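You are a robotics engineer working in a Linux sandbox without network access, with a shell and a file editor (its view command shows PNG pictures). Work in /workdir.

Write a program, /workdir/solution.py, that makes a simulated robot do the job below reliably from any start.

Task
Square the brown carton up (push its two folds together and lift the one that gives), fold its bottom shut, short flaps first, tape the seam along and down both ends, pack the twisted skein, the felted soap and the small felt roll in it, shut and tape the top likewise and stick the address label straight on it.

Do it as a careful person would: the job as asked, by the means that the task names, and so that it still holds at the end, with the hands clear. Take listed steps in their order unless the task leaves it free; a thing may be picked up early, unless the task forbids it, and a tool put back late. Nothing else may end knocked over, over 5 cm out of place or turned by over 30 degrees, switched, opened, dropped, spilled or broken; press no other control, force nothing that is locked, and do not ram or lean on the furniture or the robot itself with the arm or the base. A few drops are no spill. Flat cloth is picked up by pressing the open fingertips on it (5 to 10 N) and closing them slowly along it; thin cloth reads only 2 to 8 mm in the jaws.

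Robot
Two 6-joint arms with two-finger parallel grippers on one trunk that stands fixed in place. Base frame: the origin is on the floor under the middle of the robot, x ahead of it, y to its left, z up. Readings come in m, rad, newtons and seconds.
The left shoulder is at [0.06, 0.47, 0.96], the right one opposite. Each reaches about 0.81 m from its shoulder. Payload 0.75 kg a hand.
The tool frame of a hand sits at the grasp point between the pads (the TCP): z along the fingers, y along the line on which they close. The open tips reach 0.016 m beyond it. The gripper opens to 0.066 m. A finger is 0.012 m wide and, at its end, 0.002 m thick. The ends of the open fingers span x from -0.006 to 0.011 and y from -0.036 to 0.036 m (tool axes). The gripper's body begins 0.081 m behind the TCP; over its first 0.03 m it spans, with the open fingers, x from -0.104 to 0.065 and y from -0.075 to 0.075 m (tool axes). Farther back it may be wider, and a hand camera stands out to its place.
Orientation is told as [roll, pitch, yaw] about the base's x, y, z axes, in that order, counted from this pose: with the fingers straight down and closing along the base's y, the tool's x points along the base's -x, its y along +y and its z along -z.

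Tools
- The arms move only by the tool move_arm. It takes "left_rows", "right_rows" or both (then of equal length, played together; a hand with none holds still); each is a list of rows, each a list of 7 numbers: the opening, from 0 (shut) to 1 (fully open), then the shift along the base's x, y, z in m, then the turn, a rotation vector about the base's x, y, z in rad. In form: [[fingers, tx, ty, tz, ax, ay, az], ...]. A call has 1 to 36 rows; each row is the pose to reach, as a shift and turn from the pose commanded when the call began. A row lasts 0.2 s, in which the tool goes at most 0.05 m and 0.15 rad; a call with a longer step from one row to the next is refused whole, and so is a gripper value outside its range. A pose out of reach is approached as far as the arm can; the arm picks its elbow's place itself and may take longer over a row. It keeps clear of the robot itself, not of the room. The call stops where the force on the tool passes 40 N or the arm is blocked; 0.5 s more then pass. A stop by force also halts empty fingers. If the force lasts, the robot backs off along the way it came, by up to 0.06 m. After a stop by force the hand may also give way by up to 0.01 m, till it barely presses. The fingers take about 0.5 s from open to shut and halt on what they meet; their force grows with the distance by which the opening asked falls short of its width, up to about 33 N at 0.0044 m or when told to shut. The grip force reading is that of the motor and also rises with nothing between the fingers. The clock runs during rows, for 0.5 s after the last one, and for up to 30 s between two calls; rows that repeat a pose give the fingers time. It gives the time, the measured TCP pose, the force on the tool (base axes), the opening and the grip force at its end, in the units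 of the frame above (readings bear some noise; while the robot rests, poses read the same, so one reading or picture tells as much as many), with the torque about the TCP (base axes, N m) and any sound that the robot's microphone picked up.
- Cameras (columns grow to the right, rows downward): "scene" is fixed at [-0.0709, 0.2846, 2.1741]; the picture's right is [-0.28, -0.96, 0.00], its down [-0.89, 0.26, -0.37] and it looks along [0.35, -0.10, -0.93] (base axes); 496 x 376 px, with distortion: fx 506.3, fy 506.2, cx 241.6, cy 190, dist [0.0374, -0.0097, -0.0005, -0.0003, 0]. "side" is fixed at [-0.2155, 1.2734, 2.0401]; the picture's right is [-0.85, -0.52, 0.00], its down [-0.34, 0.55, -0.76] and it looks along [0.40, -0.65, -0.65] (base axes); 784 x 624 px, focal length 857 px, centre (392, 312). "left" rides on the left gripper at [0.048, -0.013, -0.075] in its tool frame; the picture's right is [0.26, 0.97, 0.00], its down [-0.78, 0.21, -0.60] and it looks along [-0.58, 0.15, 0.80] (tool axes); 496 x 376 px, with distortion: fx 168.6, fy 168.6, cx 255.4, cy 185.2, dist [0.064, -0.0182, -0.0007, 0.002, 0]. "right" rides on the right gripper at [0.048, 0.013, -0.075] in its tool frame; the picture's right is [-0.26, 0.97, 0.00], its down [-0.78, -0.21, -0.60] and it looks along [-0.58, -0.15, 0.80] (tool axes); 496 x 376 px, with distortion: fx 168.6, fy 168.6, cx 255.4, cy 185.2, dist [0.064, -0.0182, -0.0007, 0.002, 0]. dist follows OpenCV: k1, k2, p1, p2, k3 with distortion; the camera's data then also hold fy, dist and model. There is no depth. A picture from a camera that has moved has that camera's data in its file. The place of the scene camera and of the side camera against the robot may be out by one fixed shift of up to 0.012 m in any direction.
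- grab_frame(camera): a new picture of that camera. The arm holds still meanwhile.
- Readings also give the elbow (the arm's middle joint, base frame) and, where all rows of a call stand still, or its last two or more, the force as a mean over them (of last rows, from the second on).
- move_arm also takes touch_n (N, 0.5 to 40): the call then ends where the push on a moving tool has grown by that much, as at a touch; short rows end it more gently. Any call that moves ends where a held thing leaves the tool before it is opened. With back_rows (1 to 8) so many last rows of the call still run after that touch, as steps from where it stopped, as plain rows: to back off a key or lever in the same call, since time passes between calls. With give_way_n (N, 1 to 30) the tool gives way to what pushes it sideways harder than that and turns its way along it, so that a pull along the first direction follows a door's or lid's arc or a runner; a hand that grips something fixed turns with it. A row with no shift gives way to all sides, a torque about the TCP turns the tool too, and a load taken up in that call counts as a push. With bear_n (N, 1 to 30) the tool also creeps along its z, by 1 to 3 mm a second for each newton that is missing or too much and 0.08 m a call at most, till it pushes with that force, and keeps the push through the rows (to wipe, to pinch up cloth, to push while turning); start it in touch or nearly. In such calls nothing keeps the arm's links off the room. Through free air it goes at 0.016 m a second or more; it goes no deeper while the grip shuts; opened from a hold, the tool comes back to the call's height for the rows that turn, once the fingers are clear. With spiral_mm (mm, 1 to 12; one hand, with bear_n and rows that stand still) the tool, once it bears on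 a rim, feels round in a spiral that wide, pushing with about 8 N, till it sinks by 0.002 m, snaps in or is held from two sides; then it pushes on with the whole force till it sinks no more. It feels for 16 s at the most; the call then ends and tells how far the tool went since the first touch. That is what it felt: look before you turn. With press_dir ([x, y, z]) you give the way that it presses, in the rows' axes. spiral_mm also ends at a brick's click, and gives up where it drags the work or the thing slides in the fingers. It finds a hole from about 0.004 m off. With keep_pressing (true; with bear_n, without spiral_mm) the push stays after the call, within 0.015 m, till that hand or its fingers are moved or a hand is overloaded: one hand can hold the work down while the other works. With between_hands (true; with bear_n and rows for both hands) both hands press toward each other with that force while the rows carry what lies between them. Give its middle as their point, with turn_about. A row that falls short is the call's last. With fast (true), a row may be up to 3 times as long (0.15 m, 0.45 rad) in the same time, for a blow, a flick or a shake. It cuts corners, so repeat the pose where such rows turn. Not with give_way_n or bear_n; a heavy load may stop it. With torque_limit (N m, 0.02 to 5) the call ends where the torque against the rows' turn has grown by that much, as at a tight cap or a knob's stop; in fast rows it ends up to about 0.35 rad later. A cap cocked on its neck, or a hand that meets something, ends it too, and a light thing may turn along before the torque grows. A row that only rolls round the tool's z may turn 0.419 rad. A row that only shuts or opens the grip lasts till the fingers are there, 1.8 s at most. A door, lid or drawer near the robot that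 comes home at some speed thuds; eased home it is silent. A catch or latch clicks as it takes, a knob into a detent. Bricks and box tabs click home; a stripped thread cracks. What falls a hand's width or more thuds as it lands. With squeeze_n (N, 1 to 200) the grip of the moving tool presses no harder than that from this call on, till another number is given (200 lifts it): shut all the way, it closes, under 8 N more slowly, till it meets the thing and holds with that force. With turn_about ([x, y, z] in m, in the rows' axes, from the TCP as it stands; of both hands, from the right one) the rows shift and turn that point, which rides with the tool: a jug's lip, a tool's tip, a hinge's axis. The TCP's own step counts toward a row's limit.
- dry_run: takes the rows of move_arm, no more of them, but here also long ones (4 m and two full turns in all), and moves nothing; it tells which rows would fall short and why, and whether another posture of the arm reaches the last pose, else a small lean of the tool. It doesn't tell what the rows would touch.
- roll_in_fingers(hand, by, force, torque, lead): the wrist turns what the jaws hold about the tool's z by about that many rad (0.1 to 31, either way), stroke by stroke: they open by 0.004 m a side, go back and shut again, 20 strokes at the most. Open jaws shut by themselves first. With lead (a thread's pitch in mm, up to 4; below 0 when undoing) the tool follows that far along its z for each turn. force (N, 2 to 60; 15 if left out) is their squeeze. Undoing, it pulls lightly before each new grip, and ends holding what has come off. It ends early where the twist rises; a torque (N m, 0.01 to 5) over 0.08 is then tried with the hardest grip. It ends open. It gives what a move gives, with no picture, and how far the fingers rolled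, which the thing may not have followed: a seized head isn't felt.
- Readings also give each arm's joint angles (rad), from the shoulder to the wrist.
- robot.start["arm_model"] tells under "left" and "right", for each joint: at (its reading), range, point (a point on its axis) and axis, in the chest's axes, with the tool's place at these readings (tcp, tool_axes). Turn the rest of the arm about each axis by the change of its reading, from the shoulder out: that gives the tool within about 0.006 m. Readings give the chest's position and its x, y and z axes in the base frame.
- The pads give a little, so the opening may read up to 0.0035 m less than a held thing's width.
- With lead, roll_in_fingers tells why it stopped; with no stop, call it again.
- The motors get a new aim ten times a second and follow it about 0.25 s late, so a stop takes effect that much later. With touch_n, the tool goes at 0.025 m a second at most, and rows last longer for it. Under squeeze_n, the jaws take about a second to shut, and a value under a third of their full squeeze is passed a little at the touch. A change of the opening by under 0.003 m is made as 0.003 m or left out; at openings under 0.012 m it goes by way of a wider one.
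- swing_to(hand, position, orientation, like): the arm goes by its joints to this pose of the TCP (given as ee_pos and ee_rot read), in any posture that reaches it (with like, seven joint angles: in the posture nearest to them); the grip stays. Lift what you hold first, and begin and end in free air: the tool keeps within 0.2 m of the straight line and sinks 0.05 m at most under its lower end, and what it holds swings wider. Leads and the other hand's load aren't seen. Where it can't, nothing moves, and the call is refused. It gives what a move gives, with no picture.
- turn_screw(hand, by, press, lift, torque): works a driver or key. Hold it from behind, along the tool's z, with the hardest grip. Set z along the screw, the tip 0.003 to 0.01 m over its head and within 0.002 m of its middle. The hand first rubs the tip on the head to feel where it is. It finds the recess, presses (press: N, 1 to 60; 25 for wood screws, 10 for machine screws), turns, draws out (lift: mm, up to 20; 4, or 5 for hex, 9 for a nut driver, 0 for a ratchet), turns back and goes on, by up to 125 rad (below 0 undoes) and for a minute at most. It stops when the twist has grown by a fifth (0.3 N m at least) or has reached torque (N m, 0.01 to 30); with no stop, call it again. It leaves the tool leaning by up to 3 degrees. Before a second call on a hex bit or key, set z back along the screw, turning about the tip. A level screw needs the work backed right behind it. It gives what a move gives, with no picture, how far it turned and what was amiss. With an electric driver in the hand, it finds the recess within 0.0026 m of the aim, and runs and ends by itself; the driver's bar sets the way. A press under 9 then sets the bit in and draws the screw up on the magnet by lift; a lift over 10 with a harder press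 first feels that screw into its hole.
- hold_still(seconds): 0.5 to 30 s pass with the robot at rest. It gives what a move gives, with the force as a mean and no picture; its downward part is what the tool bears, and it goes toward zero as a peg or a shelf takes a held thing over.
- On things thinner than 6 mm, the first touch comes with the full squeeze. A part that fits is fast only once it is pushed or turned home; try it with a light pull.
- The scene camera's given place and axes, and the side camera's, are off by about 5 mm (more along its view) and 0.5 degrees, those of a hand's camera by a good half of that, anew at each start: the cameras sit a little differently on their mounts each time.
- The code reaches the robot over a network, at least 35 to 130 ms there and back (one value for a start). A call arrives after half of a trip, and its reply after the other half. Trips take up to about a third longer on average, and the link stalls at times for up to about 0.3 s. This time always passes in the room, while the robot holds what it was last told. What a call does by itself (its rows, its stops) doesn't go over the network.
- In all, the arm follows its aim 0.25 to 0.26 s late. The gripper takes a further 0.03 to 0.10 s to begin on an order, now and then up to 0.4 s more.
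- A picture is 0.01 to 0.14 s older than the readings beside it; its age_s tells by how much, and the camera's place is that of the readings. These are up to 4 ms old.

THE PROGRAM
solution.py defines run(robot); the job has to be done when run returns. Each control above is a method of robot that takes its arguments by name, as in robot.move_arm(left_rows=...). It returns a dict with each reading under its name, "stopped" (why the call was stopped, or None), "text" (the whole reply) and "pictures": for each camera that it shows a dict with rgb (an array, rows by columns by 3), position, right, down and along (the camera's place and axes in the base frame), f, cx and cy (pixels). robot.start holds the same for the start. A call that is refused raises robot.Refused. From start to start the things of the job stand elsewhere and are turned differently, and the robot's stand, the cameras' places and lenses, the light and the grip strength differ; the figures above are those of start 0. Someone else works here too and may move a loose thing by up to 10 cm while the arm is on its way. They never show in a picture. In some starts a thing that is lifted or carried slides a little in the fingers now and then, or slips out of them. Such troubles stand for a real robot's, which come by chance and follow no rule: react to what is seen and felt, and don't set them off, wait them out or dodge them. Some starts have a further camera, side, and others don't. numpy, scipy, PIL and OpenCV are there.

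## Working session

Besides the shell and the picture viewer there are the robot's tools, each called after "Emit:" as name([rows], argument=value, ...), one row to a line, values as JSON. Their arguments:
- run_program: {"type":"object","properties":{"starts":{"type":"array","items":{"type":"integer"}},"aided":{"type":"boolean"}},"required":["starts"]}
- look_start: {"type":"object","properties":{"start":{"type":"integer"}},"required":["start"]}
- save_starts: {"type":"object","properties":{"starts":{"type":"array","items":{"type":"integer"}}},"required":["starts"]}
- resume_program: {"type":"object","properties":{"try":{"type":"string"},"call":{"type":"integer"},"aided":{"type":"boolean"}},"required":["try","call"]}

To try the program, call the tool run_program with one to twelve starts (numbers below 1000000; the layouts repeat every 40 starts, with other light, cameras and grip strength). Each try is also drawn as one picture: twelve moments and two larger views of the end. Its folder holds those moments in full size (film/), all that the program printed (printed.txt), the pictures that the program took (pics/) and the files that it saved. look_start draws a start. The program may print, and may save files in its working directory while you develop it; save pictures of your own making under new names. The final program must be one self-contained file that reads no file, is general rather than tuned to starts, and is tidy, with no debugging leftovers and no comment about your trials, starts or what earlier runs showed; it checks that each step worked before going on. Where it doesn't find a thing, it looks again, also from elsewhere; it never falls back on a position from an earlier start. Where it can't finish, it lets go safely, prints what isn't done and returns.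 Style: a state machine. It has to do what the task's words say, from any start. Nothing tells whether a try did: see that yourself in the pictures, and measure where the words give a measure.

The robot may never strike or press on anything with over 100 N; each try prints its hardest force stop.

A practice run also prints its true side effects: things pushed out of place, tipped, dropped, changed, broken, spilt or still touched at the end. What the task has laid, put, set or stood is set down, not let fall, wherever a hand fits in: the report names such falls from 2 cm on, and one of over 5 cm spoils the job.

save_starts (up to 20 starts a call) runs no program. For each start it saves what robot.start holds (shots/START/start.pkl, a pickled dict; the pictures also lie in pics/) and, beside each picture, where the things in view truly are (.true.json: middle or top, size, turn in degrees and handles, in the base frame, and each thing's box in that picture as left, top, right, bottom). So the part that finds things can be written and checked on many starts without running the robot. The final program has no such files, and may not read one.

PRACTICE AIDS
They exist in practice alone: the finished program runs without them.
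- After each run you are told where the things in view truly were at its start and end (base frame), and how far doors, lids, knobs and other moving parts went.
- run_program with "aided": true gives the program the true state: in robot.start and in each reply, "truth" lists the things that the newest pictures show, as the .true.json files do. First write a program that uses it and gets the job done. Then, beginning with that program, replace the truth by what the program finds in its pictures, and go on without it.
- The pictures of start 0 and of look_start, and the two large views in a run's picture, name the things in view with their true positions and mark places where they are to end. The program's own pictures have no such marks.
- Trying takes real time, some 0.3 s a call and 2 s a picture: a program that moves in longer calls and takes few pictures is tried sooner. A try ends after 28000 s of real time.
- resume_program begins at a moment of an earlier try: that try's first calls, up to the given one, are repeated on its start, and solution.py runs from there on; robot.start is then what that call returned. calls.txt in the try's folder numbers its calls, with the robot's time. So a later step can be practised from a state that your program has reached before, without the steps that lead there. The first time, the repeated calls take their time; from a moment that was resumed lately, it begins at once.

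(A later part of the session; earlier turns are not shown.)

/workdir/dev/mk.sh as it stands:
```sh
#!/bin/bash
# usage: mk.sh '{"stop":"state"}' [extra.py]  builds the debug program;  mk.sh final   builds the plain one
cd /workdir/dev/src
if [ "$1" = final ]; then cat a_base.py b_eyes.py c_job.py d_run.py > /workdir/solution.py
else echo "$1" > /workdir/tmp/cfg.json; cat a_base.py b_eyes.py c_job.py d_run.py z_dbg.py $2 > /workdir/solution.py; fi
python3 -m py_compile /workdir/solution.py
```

```bash
cd /workdir && sed -n 546,812p dev/src/c_job.py
```

```text
            return [stage.pinched(flap, 0, *grasp) for stage in stages] + [after.pinched(flap, 8, *grasp)]

        for arm, flap, side in ((self.L, NEAR, -1), (self.R, FAR, 1)):
            options = [(0.02 * abs(tilt - 10), *grasp, flap, *grasp) for tilt in (-10, 0, 10, 20, 30, 42)
                       for grasp in [(0.025 * side, tilt * side, 90 - 90 * side)]]
            _, *grasps[arm] = self.pinch(arm, flap, options, lambda p, R, *grasp: onward(*grasp))
            if arm is self.L and self.carton.yaw > -32:
                self.carry(arm, after.numbers[:3])
                self.watch(self.R)
        ways = {arm: onward(*grasp) for arm, grasp in grasps.items()}
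        after.flaps[:] = self.carton.flaps
        self.expect(after)
        self.go({arm: [(*pose, None, -1.5 * Z) for pose in way] for arm, way in ways.items()}, step=0.012)
        self.hands.jaws(ways, 0.45, NONE)

    def fold_short(self):
        """Push both short flaps in at once, so that the pushes cancel."""
        def push(flap):
            inward, way = carton.crease(flap)[2], []
            for angle in range(0, 101, 10):
                axes = rot(np.cross(inward, Z), ramp(angle, 0, 60, 5, 25)) @ lean(carton.yaw + 90, 10)
                point = carton.on_flap(flap, angle, 0.052, 0.002) + 0.025 * heading(carton.yaw + 90)
                way.append(tip_at(point + 0.015 * axes[:, 1] * np.sign(axes[:, 1] @ inward), axes, 0.45,
                                  ramp(angle, 0, 30, 0, 4) * (cos(angle) * inward - sin(angle) * Z)))
            return way

        fresh = max(self.carton.flaps[[FAR, NEAR]]) < 14
        if fresh:
            self.true_up()
        carton = self.carton
        ways = {self.L: push(NEAR), self.R: push(FAR)}
        if not fresh:
            self.hands.travel({arm: (way[0][0] + 0.05 * Z, *way[0][1:]) for arm, way in ways.items()})
            self.confirm()
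        self.go(ways, step=0.01)
        carton.flaps[[FAR, NEAR]] = 60, 100
        self.leave_flap(self.R, FAR)
        self.watch(flaps=[FAR])
        if carton.flaps[FAR] > 40:
            return "crease_far"
        self.leave_flap(self.L, NEAR)
        self.inspect()
        return "spread"

    def leave_flap(self, arm, flap):
        inward = self.carton.crease(flap)[2]
        self.go({arm: [(arm.aim[0] + up * Z - out * inward, None, None, NONE) for up, out in ((0.055, 0.03), (0.1, 0.1))]}, step=0.02)

    def crease_far(self):
        """Pinch the far flap well down toward its wall, so that it stays shut by itself."""
        R, carton = self.R, self.carton
        middle, _, inward, _ = carton.crease(FAR)

        def press(tilt):
            return [tip_at(middle + (inside - 0.036) * inward + 0.028 * heading(carton.yaw + 90) + z * Z, lean(carton.yaw + 90, tilt), 1)
                    for inside, z in ((0.03, 0.11), (0.035, 0.05), (0.046, 0.015), (0.046, -0.006), (0.042, -0.028))]

        way = press(*self.hands.enter(R, [(0.02 * tilt, tilt) for tilt in (6, 12, 18, 26)], press, ["carton"]))
        self.go({R: way[1]}, free=True)
        self.go({R: way[2:]}, step=0.01)
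        self.go({R: [(R.aim[0] - 0.002 * inward, None, grip) for grip in (0.8, 0.6, 0.4)]})
        self.hands.jaws([R], 0.19 if self.visits["crease_far"] == 1 else 0)
        self.hands.jaws([R], 1)
        self.go({R: way[0]}, step=0.02)
        self.leave_flap(self.L, NEAR)
        carton.flaps[[FAR, NEAR]] = 100, 60
        return self.inspect()

    def fold_near(self):
        """Slide the carton to where it is taped; there one finger keeps the near flap down and the other backs the left wall."""
        L, R = self.L, self.R
        if self.carton.flaps[RIGHT] <= HALF_SHUT:
            self.hold(R, -0.035, self.taping_berth())
        carton, seam, left = self.carton, heading(self.carton.yaw), heading(self.carton.yaw + 90)
        way = self.push_short(NEAR, np.linspace(25, 102, 7), 0.077, 35, 1, 2.5)
        self.hands.travel({L: (way[0][0] - 0.02 * seam, *way[0][1:])})
        self.go({L: (way[1][0] - 0.02 * seam,)}, free=True)
        self.go({L: way[2:] + [(way[-1][0] - 0.033 * (1 - grip) * left, None, grip) for grip in (0.85, 0.7, 0.55, 0.44)]}, step=0.01)
        carton.flaps[NEAR] = 100
        self.let_go(R)
        self.watch(R)
        if norm(L.tip - carton.on_flap(NEAR, 100, 0.05) - 0.0585 * left) > 0.02:
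            raise Trouble("the near flap has not gone down")
        return "fold_right"

    def fold_right(self):
        """Fold the right long flap over the short ones, pushing against the left hand."""
        L, R, carton = self.L, self.R, self.carton
        inward, angles = carton.crease(RIGHT)[2], np.linspace(min(0.0, carton.flaps[RIGHT]), 90, 10)

        def push(skew, tilt, roll):
            axes = lean(azimuth(inward) + skew, tilt, roll)
            shift = -0.027 * heading(carton.yaw) - 0.034 * axes[:, 1] * np.sign(axes[2, 1])
            arc = [tip_at(carton.on_flap(RIGHT, angle, ramp(angle, 45, 90, 0.056, 0.045), 0.004) + shift, axes, 1,
                          5 * cos(angle) * inward - np.interp(angle, [0, 45, 90], [2, 5, 12]) * Z) for angle in angles]
            return [(arc[0][0] - 0.05 * inward + 0.02 * Z, axes, 1), (arc[0][0] - 0.03 * inward, axes)] + arc

        options = [(0.02 * abs(skew) + 0.02 * abs(tilt - 45), skew, tilt, roll) for skew in (0, 12, 24) for tilt in (35, 45, 55) for roll in (90, -90)]
        way = push(*self.hands.enter(R, options, push))
        self.go({R: way[1]}, free=True)
        self.go({R: way[2:], L: [(None, None, None, -4.5 * cos(angle) * inward - 2.5 * Z) for angle in angles]}, step=0.012)
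        if R.p[2] > R.aim[0][2] + 0.012:
            self.go({R: way[-3:] + way[-1:] * 8}, step=0.006)
        carton.flaps[RIGHT], before = 90, carton.numbers.copy()
        self.watch()
        if R.p[2] > R.aim[0][2] + 0.012 or apart(before, carton.numbers) > 0.03:
            raise Trouble("the right flap has not gone down")
        return "fold_left"

    def fold_left(self):
        """Fold the left long flap, and hold both long flaps down with the left hand."""
        L, R, carton = self.L, self.R, self.carton
        inward, axes = carton.crease(LEFT)[2], lean(carton.yaw, 35)

        def straddle(angle):
            grip = ramp(angle, 60, 90, 1, 0.8)
            point = carton.on_flap(LEFT, angle, ramp(angle, 0, 90, 0.055, 0.048), 0.0025) - 0.072 * heading(carton.yaw)
            return tip_at(point + 0.033 * grip * inward, axes, grip,
                          ramp(angle, 0, 20, 0, 6) * cos(angle) * inward - np.interp(angle, [0, 60, 90], [0, 6, 16]) * Z)

        way = [straddle(angle) for angle in (-40, -25, 0, 10, 20, 30, 45, 55, 65, 75, 85, 90) if angle > min(carton.flaps[LEFT], 90) - 15]
        if norm(L.tip - carton.top) > 0.12:
            self.hands.travel({L: (way[0][0] + 0.04 * Z, axes, 1, NONE)})
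        else:
            self.go({L: [(L.aim[0] + 0.025 * Z - 0.004 * inward, None, None, NONE), (L.aim[0] + 0.05 * Z - 0.006 * inward, axes, 1)]}, step=0.015)
        self.go({L: way}, step=0.01)
        self.go({R: [(R.p + 0.03 * Z, None, None, NONE), (R.p + 0.08 * Z + 0.06 * inward,)]})
        carton.flaps[:] = 90
        self.watch(R, flaps=[LEFT, RIGHT])
        if min(carton.flaps[[LEFT, RIGHT]]) < 40 or abs(L.tip[2] - carton.top[2]) > 0.009 or self.astray:
            raise Trouble("the long flaps have not gone down as they should")
        return "take_gun"

    # ------------------------------------------------------------ taping

    def to_handle(self, tilt, skew):
        """The way down to the tape gun's handle."""
        place = self.places["gun"]
        p, axes = level(place, TABLE + 0.029) + rot(Z, place[2]) @ HANDLE, lean(place[2] + skew, tilt, 180)
        return [(p + z * Z, axes, 1) for z in (0.13, 0.04, 0)]

    def seat_cost(self, seat):
        way = self.taping(seat)
        return self.R.rate(way)[0] + 40 * max(0.0, self.R.postures(*way[1][:2])[1] + 0.04)

    def take_gun(self):
        R = self.R
        options = [(self.seat_cost(gun_seat(tilt)) + 0.04 * abs(skew), tilt, skew) for tilt in range(25, 41, 5) for skew in (-6, -3, 0, 3, 6)]
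        way = self.reach_for(R, "gun", options, self.to_handle)
        self.go({R: way[2]}, step=0.012)
        self.hands.jaws([R], 0)
        if not 0.018 < R.width < 0.026:
            self.let_go(R)
            return "take_gun"
        self.taken(R, "gun", way)
        self.seat = gun_seat(math.degrees(math.acos(-R.R[2, 2])))
        self.go({R: (*way[0][:2], None, GUN_WEIGHT)}, step=0.015)
        return "right_gun"

    def right_gun(self):
        """A gun that has sagged in the fingers shortens the reach: it is set right against the carton's side."""
        R, right = self.R, heading(self.carton.yaw - 90)
        best = min(map(gun_seat, range(28, 45, 4)), key=self.seat_cost)

        def way(x, pitch):
            poses = [(self.gun_pose(seat, x, z, pitch), off) for seat, z, off in
                     ((self.seat, 0.04, 0.14), (self.seat, -0.025, 0.125), (self.seat, -0.025, 0.103), (best, -0.025, 0.1), (best, -0.02, 0.125), (best, 0.05, 0.125))]
            return [(p + off * right, *more) for (p, *more), off in poses]

        options = [(3 * abs(x - 0.04), x, pitch) for x in (0.0, 0.04, 0.08) for pitch in (-70, -90, -110, -130)]
        self.seat_gun()
        chosen = self.hands.enter(R, options, way)
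        for _ in range(3):
            self.seat_gun()
            if self.seat_cost(self.seat) < self.seat_cost(best) + 0.35 or self.seat[1][2, 0] < best[1][2, 0] + 0.07:
                break
            self.go({R: way(*chosen)}, step=0.012, swing=0.06)
        return "tape"

    def seat_gun(self):
        """Look how the gun sits in the right hand."""
        if self.R.width < 0.012:
            raise Trouble("the tape gun is not in the hand")
        seat, share = find_held_gun(self.eyes.look(self.R), self.R.p, self.R.R)
        origin, axes = self.seat = seat if share > 0.72 else self.seat
        self.R.load = np.array([(*(origin + axes @ part), radius) for part, radius in
                                ((HUB, 0.058), (ROLLER - 0.02 * X, 0.035), (HANDLE - 0.09 * X, 0.018))])

    @property
    def roller(self):
        return self.seat[0] + self.seat[1] @ ROLLER

    @property
    def roller_at(self):
        """Where the roller is, from the middle of the carton's top and in its axes."""
        return (self.R.p + self.R.R @ self.roller - self.carton.top) @ rot(Z, self.carton.yaw)

    def gun_pose(self, seat, x, z, pitch, forward=0.0, down=0.0):
        """The way point for a point of the roller's way. At the walls the gun is turned against the arm's yielding."""
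        seam = heading(self.carton.yaw)
        nose, side = sin(pitch) * Z - cos(pitch) * seam, np.cross(seam, Z)
        axes = rot(Z, -np.sign(x) * ramp(abs(x), 0.08, 0.119, 0, 4)) @ np.column_stack([nose, np.cross(side, nose), side]) @ seat[1].T
        return self.carton.top + x * seam + z * Z - axes @ (seat[0] + seat[1] @ ROLLER), axes, None, GUN_WEIGHT + forward * seam - down * Z

    def taping(self, seat):
        return [self.gun_pose(seat, *point) for point in sum(TO_THE_WALL + UP_THE_WALL + ONTO_THE_TOP + ALONG_THE_TOP + DOWN_THE_WALL, [])]

    def seat_under(self, push=0.0):
        """The gun twists in the fingers as it is pushed against a wall: its seat once that push has dropped to this."""
        now = self.R.push @ heading(self.carton.yaw)
        back = rot(Z, azimuth(self.seat[1][:, 0]) * (min(push / now, 1.0) - 1 if abs(now) > 1 else 0.0))
        return back @ self.seat[0], back @ self.seat[1]

    def roll_tape(self, stretches, *axes):
        """Lead the roller, steering it sideways and along these axes. Gives the number of rips heard as the tape unrolls."""
        self.hands.heard = ""
        for stretch in stretches:
            self.seat_gun()
            self.go({self.R: [self.gun_pose(self.seat_under(*point[3:4]), *point) for point in stretch]}, step=0.007)
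            for axis in (heading(self.carton.yaw + 90), *axes):
                self.R.steer(axis, self.roller)
        return self.hands.heard.count("rip")

    def start_tape(self):
        """Press the roller on the far wall, harder and harder till the tape takes, and roll it onto the top. Tells whether that worked."""
        self.roll_tape(TO_THE_WALL)
        for effort in EFFORTS:
            if self.roll_tape(harder(UP_THE_WALL[:1], effort)):
                break
        rips = self.roll_tape(harder(UP_THE_WALL[1:], max(effort, EFFORTS[1])) + ONTO_THE_TOP)
        caught = bool(self.roller_at[0] > 0.085)
        return rips + self.roll_tape(OVER_THE_EDGE * caught + ALONG_THE_TOP[:1]) >= 2 and self.roller_at[0] < 0.07

    def end_tape(self):
        """Roll down the near wall; again and harder where the tape does not take or the roller rides up over the edge."""
        for effort in EFFORTS:
            rips = 0
            for stretch in harder(DOWN_THE_WALL, effort):
                rips += self.roll_tape([stretch], Z)
                x, _, z = self.roller_at
                if x > -0.105 and z > -0.008:
                    break
            if rips >= 2 and z < -0.025:
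                return True
        return False

    def tear_tape(self):
        """Tip the gun onto its blade and lift it off, as far as the wrist can follow."""
        R, (x, _, z) = self.R, self.roller_at
        for less in (0, 12, 24, 36):
            way = [self.gun_pose(self.seat, 1.3 * x, z + 0.015, ramp(x, -0.12, 0.12, -130 - less / 2, -95)),
                   self.gun_pose(self.seat, 1.25 * x, z + 0.14, -110 + less * np.sign(x))]
            if R.strain(self.hands.sample(R, [R.aim] + way), R.aim_q) < 2:
                break
        self.go({R: way}, step=0.012)

    def steady(self):
        """Press the shut carton down with the left hand, beside the seam."""
        inward = self.carton.crease(LEFT)[2]

        def press(roll):
            point, axes = self.carton.top - 0.047 * inward + 0.015 * heading(self.carton.yaw), lean(azimuth(inward), 45, roll)
            return [tip_at(point + 0.05 * Z - 0.02 * inward, axes, 0, NONE), tip_at(point + 0.012 * Z, axes), tip_at(point, axes, 0, -12 * Z)]

        way = press(*self.hands.enter(self.L, [(0.0, roll) for roll in (90, -90)], press))
        self.go({self.L: way[1]}, free=True)
        self.go({self.L: way[2]}, step=0.006)
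```

```bash
cd /workdir && dev/mk.sh '{"max":8,"lines":2}' && cat dev/src/z_dbg.py
```

```text
# ---------------------------------------------------------------- development aids
import pickle, time, os, glob, traceback, json
np.set_printoptions(precision=3, suppress=True, linewidth=200)
CFG = json.load(open("/workdir/tmp/cfg.json"))
LOG = open("log.txt", "w")
def log(*a):
    print(*a, file=LOG, flush=True)
SAID = collections.Counter()
def say(*a):
    kind = str(a[0]).split()[0]; SAID[kind] += 1
    if SAID[kind] <= CFG.get("lines", 3) or kind == "File": print(*a)
    log(*a)
class Spy:
    Refused = Exception
    def __init__(self, robot):
        self.robot, self.start, self.n, self.truth, self.last, self.Refused = robot, robot.start, 0, {}, robot.start, robot.Refused
    def move_arm(self, **k):
        self.n += 1; self.last = self.robot.move_arm(**k); r = self.last["stopped"]
        with open("forces.txt", "a") as f: print(self.n, *(v for s in ("left", "right") for key in ("_joint angles", "_force", "_wrist_torque") for v in self.last[s + key]), file=f)
        if r and "limit" in r: log("  TEXT", self.last["text"][:400].replace("\n", " | "))
        if r: (log if "as much as was asked" in r or "left the tool" in r and not (JOB[0].R.holds or "left hand" in r) else say)(f"  STOP {self.n}", r[8:90])
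        for line in self.last["text"].split("\n"):
            if "out of reach" in line: log("  FAR", line[:10], line[58:260])
        return self.last
    def swing_to(self, **k):
        self.n += 1; self.last = self.robot.swing_to(**k); log(f" [{self.n} flip {k['hand']}]", self.last["stopped"]); return self.last
    def grab_frame(self, **k):
        self.n += 1; r = self.robot.grab_frame(**k)
        self.truth.update({t["name"]: {**t, "n": self.n} for t in r.get("truth", [])}); return r
    def __getstate__(self):
        return {k: v for k, v in self.__dict__.items() if k in ("n", "truth")}
    def fresh(self, age=3):
        return {k: t for k, t in self.truth.items() if t["n"] > self.n - age}
_row = Arm.row
def row(self, p, R, gain):
    miss = self.ik(p, R)[1]
    if miss > 0.002:
        self.missed = max(getattr(self, "missed", 0), miss)
    return _row(self, p, R, gain)
Arm.row = row
_go = Hands.go
SHORTS = {"left bottom flap": "lb", "right bottom flap": "rb", "front bottom flap": "fb", "back bottom flap": "bb", "left top flap": "lt", "right top flap": "rt", "front top flap": "ft", "back top flap": "bt", "left wall": "W", "right wall": "W", "back wall": "Wb"}
def peek(hands, cams=None):
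    spy = hands.robot; cams = cams or CFG.get("cams", ["scene"]); n0 = spy.n
    for c in cams: spy.grab_frame(camera=c)
    T = spy.fresh(len(cams)); c = T.get("brown carton"); spy.n = n0
    for t in T.values(): t["n"] = n0 - 10
    A = {SHORTS[k[13:]]: round(t["now"], 1) for k, t in T.items() if k[13:] in SHORTS}
    out = " ".join(f"{k}{v}" for k, v in sorted(A.items()) if v) + (f" c {c['centre']} {c['yaw']:.0f} t{c.get('tilt')}" if c else "")
    for name in CFG.get("things", []):
        t = T.get(NAMES[name]); out += f" {name} {t['centre']} {t['yaw']:.0f} t{t.get('tilt')}" if t else ""
    t, job = T.get("teal tape gun"), JOB[0]
    if t and c and hands.R.holds == "gun" and job.seat:
        G = hands.R.R @ job.seat[1]; a, b = unit(G @ vec(-0.093, -0.018, 0)), unit(np.subtract(t["handles"][0], t["centre"]))
        G = turn(np.cross(a, b)) @ G; r = t["centre"] + G @ ROLLER; mid, yaw = true_middle(T, job.carton); e = heading(yaw)
        out += f" ROLLER {(1000 * vec((r - mid) @ e, (r - mid) @ heading(yaw + 90), r[2] - job.carton.top[2])).round()} psi {wrap(math.degrees(math.atan2(G[2, 0], -G[:, 0] @ e)) + 180) - 180:.0f} err {((hands.R.p + hands.R.R @ job.roller - r) * 1000).round()} axis {np.degrees(G[:, 2] @ e):.1f} {np.degrees(G[2, 2]):.1f}"
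    log("      ", out); return T
JOB = [None]
def true_middle(T, carton):
    c, e = np.array(T["brown carton"]["centre"]), heading(T["brown carton"]["yaw"])
    n = np.cross(Z, e); n *= np.sign(n @ (carton.middle - c))
    return c + 0.072 * n, carton.yaw + wrap(T["brown carton"]["yaw"] - carton.yaw, 180)
def go(self, ways, *a, **k):
    import sys
    f = sys._getframe(1); where = f"{f.f_code.co_name}:{f.f_lineno}"
    if f.f_code.co_name in CFG.get("peek", []):
        ways = {x: [w] if isinstance(w, tuple) else list(w) for x, w in ways.items()}; n = max(map(len, ways.values())); m = CFG.get("every", 1)
        for i in range(0, n, m):
            go1(self, {x: w[min(i, len(w) - 1):i + m] for x, w in ways.items()}, where, *a, **{**k, "free": k.get("free") and i + m >= n}); peek(self)
    else:
        go1(self, ways, where, *a, **k)
def go1(self, ways, where, *a, **k):
    n = len(self.heard)
    r = None
    try:
        _go(self, ways, *a, **k)
    except Stopped as ex:
        r = ex
    log(f" [{self.robot.n} {self.robot.last['time_s']:.0f}s {where}]", *(f"{x.name[0]} {x.tip} e{((x.p - x.aim[0]) * 1000).round().astype(int)} r{np.degrees(norm(rotvec(x.R @ x.aim[1].T))):.0f} F{x.force.round().astype(int)} w{x.width}" + (f" T{norm(self.robot.last['right_wrist_torque']):.2f} g{self.robot.last['right_gripper_force']:.0f}" if x.holds == "gun" else "") for x in ways))
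    for x in ways:
        if getattr(x, "missed", 0):
            (say if x.missed > 0.008 else log)(f"  REACH {where} {x.name} short {x.missed:.3f} to {x.aim[0]} q {x.aim_q.round(2)}"); x.missed = 0.0
        if norm(x.q - x.aim_q) > 0.5:
            say(f"  OFF {self.robot.n} {where} {x.name} q {x.q.round(2)} aim {x.aim_q.round(2)}")
    if self.heard[n:]:
        log("   heard", self.heard[n:][:200])
    if r:
        log("  ^ raised in", where); raise r
Hands.go = go
_choose = Hands.choose
def choose(self, arm, *a, **k):
    r = _choose(self, arm, *a, **k); (say if r[2] > 3.5 else log)(f"  choose {arm.name}", [round(float(v), 3) for v in r[0]], r[1].round(1), f"{r[2]:.2f}"); return r
Hands.choose = choose
SPY = [None]
def dump(tag, views, *more):
    pickle.dump(([(v.rgb, v.camera, v.position, v.axes, v.K, v.dist, v.gain) for v in views], SPY[0].fresh(len(views)), *more), open(f"{tag}{SPY[0].n:03d}.pkl", "wb"))
def carton_error(c, numbers, T):
    k = Carton(c.pose, 0, 0, 0); k.numbers = numbers; out = []
    for f in range(4):
        m = k.crease(f)[0]
        t = min((t for n, t in T.items() if n.endswith("flap")), key=lambda t: norm(m - t["pivot"]), default=None)
        out.append("?" if not t or norm(m - t["pivot"]) > 0.045 else f"{'{:.0f},{:.0f},{:.0f}'.format(*((m - t['pivot']) * 1000))}@{numbers[4 + f]:.0f}/{t['now']:.0f}")
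    return " ".join(out)
_fit = Carton.fit
def fit(self, views, span, doubt=()):
    t0 = time.process_time(); numbers, share = _fit(self, views, span, doubt)
    if self.pose == "lying": dump("fit", views, self.pose, self.numbers.copy(), span, doubt, numbers)
    log(f"  fit {SPY[0].n} {self.pose} {numbers[0]:.3f} {numbers[1]:.3f} {numbers[2]:.0f} sh{numbers[3]:.0f} q{share:.2f}", carton_error(self, numbers, SPY[0].fresh()), f"{time.process_time() - t0:.0f}s")
    return numbers, share
Carton.fit = fit
_find_carton = find_carton
def find_carton(cartons, views, flaps, widest):
    numbers, share, c = _find_carton(cartons, views, flaps, widest); e = carton_error(c, numbers, SPY[0].fresh())
    dump("fit", views, c.pose, c.numbers.copy(), widest, flaps, numbers)
    bad = share < 0.72 or SPY[0].truth and ("?" in e or any(max(map(abs, v[:3])) > 14 or abs(v[3] - v[4]) > 14 and min(v[3:]) < 82 for v in (list(map(float, re.split("[,@/]", w))) for w in e.split())))
    (say if CFG.get("fits") or bad else log)(f"  FIT {SPY[0].n} {c.pose[:3]} {numbers[0]:.3f} {numbers[1]:.3f} {numbers[2]:.0f} sh{numbers[3]:.0f} q{share:.2f}", e if SPY[0].truth else numbers[4:].round())
    return numbers, share, c
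_find_flat = find_flat
def find_flat(views, *a):
    p, share = _find_flat(views, *a); t = SPY[0].fresh(len(views)).get("brown carton")
    log("  flat", p, f"{share:.2f}", t and (t["centre"], t["yaw"])); return p, share
NAMES = dict(skein='twisted skein', roll='small felt roll', soap='felted soap', gun='teal tape gun', label='address label')
_spot = spot
_tape_shown = Carton.tape_shown
def tape_shown(self, views):
    import sys
    if sys._getframe(1).f_code.co_name == "fit": return _tape_shown(self, views)
    r = _tape_shown(self, views); dump("tape", views, self.pose, self.numbers); (log if r.min() > 0.25 else say)("  tape", r.round(2)); return r
Carton.tape_shown = tape_shown
_init = Trouble.__init__
def init(self, *a):
    _init(self, *a); log("  TROUBLE", *a)
Trouble.__init__ = init
_watch = Job.watch
def watch(self, *a, **k):
    _watch(self, *a, **k); c = self.carton
    if len(a) < 2: log("  tips", *(((x.tip - c.top) @ rot(Z, c.yaw) * 1000).round() for x in (self.L, self.R) if x not in a))
Job.watch = watch
def spot(name, views, *a, **k):
    p, score = _spot(name, views, *a, **k); t = SPY[0].fresh(len(views) * 2).get(NAMES[name])
    if len(views) < 5: dump("spot", views, name, a, p)
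    log("  spot", name, p, f"{score:.2f}", t and f"err {((p[:2] - t['centre'][:2]) * 1000).round()} {wrap(p[2] - t['yaw'] - 90 * (name == 'label'), 180):.0f}"); return p, score
_label_offset = label_offset
def label_offset(view, place):
    off, share = _label_offset(view, place); dump("lab", [view], place); log(f"  label off {(off * 1000).round()} q{share:.2f}"); return off, share
_held = find_held_gun
def find_held_gun(view, p, R):
    seat, share = _held(view, p, R); (share < 0.7) and dump("held", [view], p, R, seat)
    log(f"  held {np.degrees(np.arcsin(seat[1][2, 0])):.0f}/{np.degrees(np.arctan2(seat[1][1, 0], seat[1][0, 0])):.0f} roller {(seat[0] + seat[1] @ ROLLER)} q{share:.2f}"); return seat, share
def key(r):
    return np.r_[r["left_ee_pos"], r["right_ee_pos"], r["left_ee_rot"], r["right_ee_rot"], r["time_s"] * 0.002]
def run(robot):
    spy = SPY[0] = Spy(robot); job, state = Job(spy), "survey"; JOB[0] = job
    if robot.start["time_s"] > 1:
        f = min(sorted(glob.glob("/workdir/runs/*/state*.key"), reverse=True), key=lambda f: round(norm(np.loadtxt(f) - key(robot.start)), 3))
        state, old = unpack(open(f[:-3] + "pkl", "rb").read()); print("resumed", f[14:], state, f"{norm(np.loadtxt(f) - key(robot.start)):.3f}")
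        if norm(np.loadtxt(f) - key(robot.start)) > 0.05: return
        state = CFG.get("as", {}).get(state, state)
        spy.n, spy.truth = old.hands.robot.n, old.hands.robot.truth; old.hands.robot = spy
        for k, v in old.homes.items():
            if not isinstance(v, tuple): old.homes[k] = v, [w[:2] for w in (old.R if k == "gun" else old.L).way_back]
        if "taped" not in old.__dict__: old.taped = set(CFG.get("taped", []))
        old.label_bite = CFG.get("bite", 0.03); old.go = old.hands.go; old.hands.heard = ''; job.__dict__.update(old.__dict__)
    trail, seen = [], {}
    try:
        while state != "done":
            open(f"state{spy.n:03d}.pkl", "wb").write(pack((state, job))); np.savetxt(f"state{spy.n:03d}.key", key(spy.last))
            log("==", state, spy.n); trail.append(f"{state.replace('fold_', '')}@{spy.n}"); seen[state] = seen.get(state, 0) + 1
            if not hasattr(job, state) or seen[state] > CFG.get('max', 5) or state == CFG.get("stop") and seen[state] >= CFG.get("nth", 1) and len(trail) > 1:
                break
            state = job.step(state)
    except Exception:
        say("".join(traceback.format_exc().splitlines(True)[-4:]))
    print(" ".join(trail), "->", state)
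import io
CLASSES = dict(Job=Job, Hands=Hands, Arm=Arm, Eyes=Eyes, Carton=Carton, Spy=Spy)
def pack(x):
    class P(pickle.Pickler):
        def persistent_id(self, o):
            return o.__name__ if isinstance(o, type) and o in CLASSES.values() else None
    go_, x[1].go = x[1].go, None
    b = io.BytesIO(); P(b).dump(x); x[1].go = go_; return b.getvalue()
def unpack(b):
    class U(pickle.Unpickler):
        def persistent_load(self, i):
            return CLASSES[i]
    return U(io.BytesIO(b)).load()
_roll_tape = Job.roll_tape
def roll_tape(self, *st):
    n = _roll_tape(self, *st); log(f" rips{n} at {(self.roller_at * 1000).round().astype(int)}"); return n
Job.roll_tape = roll_tape
```

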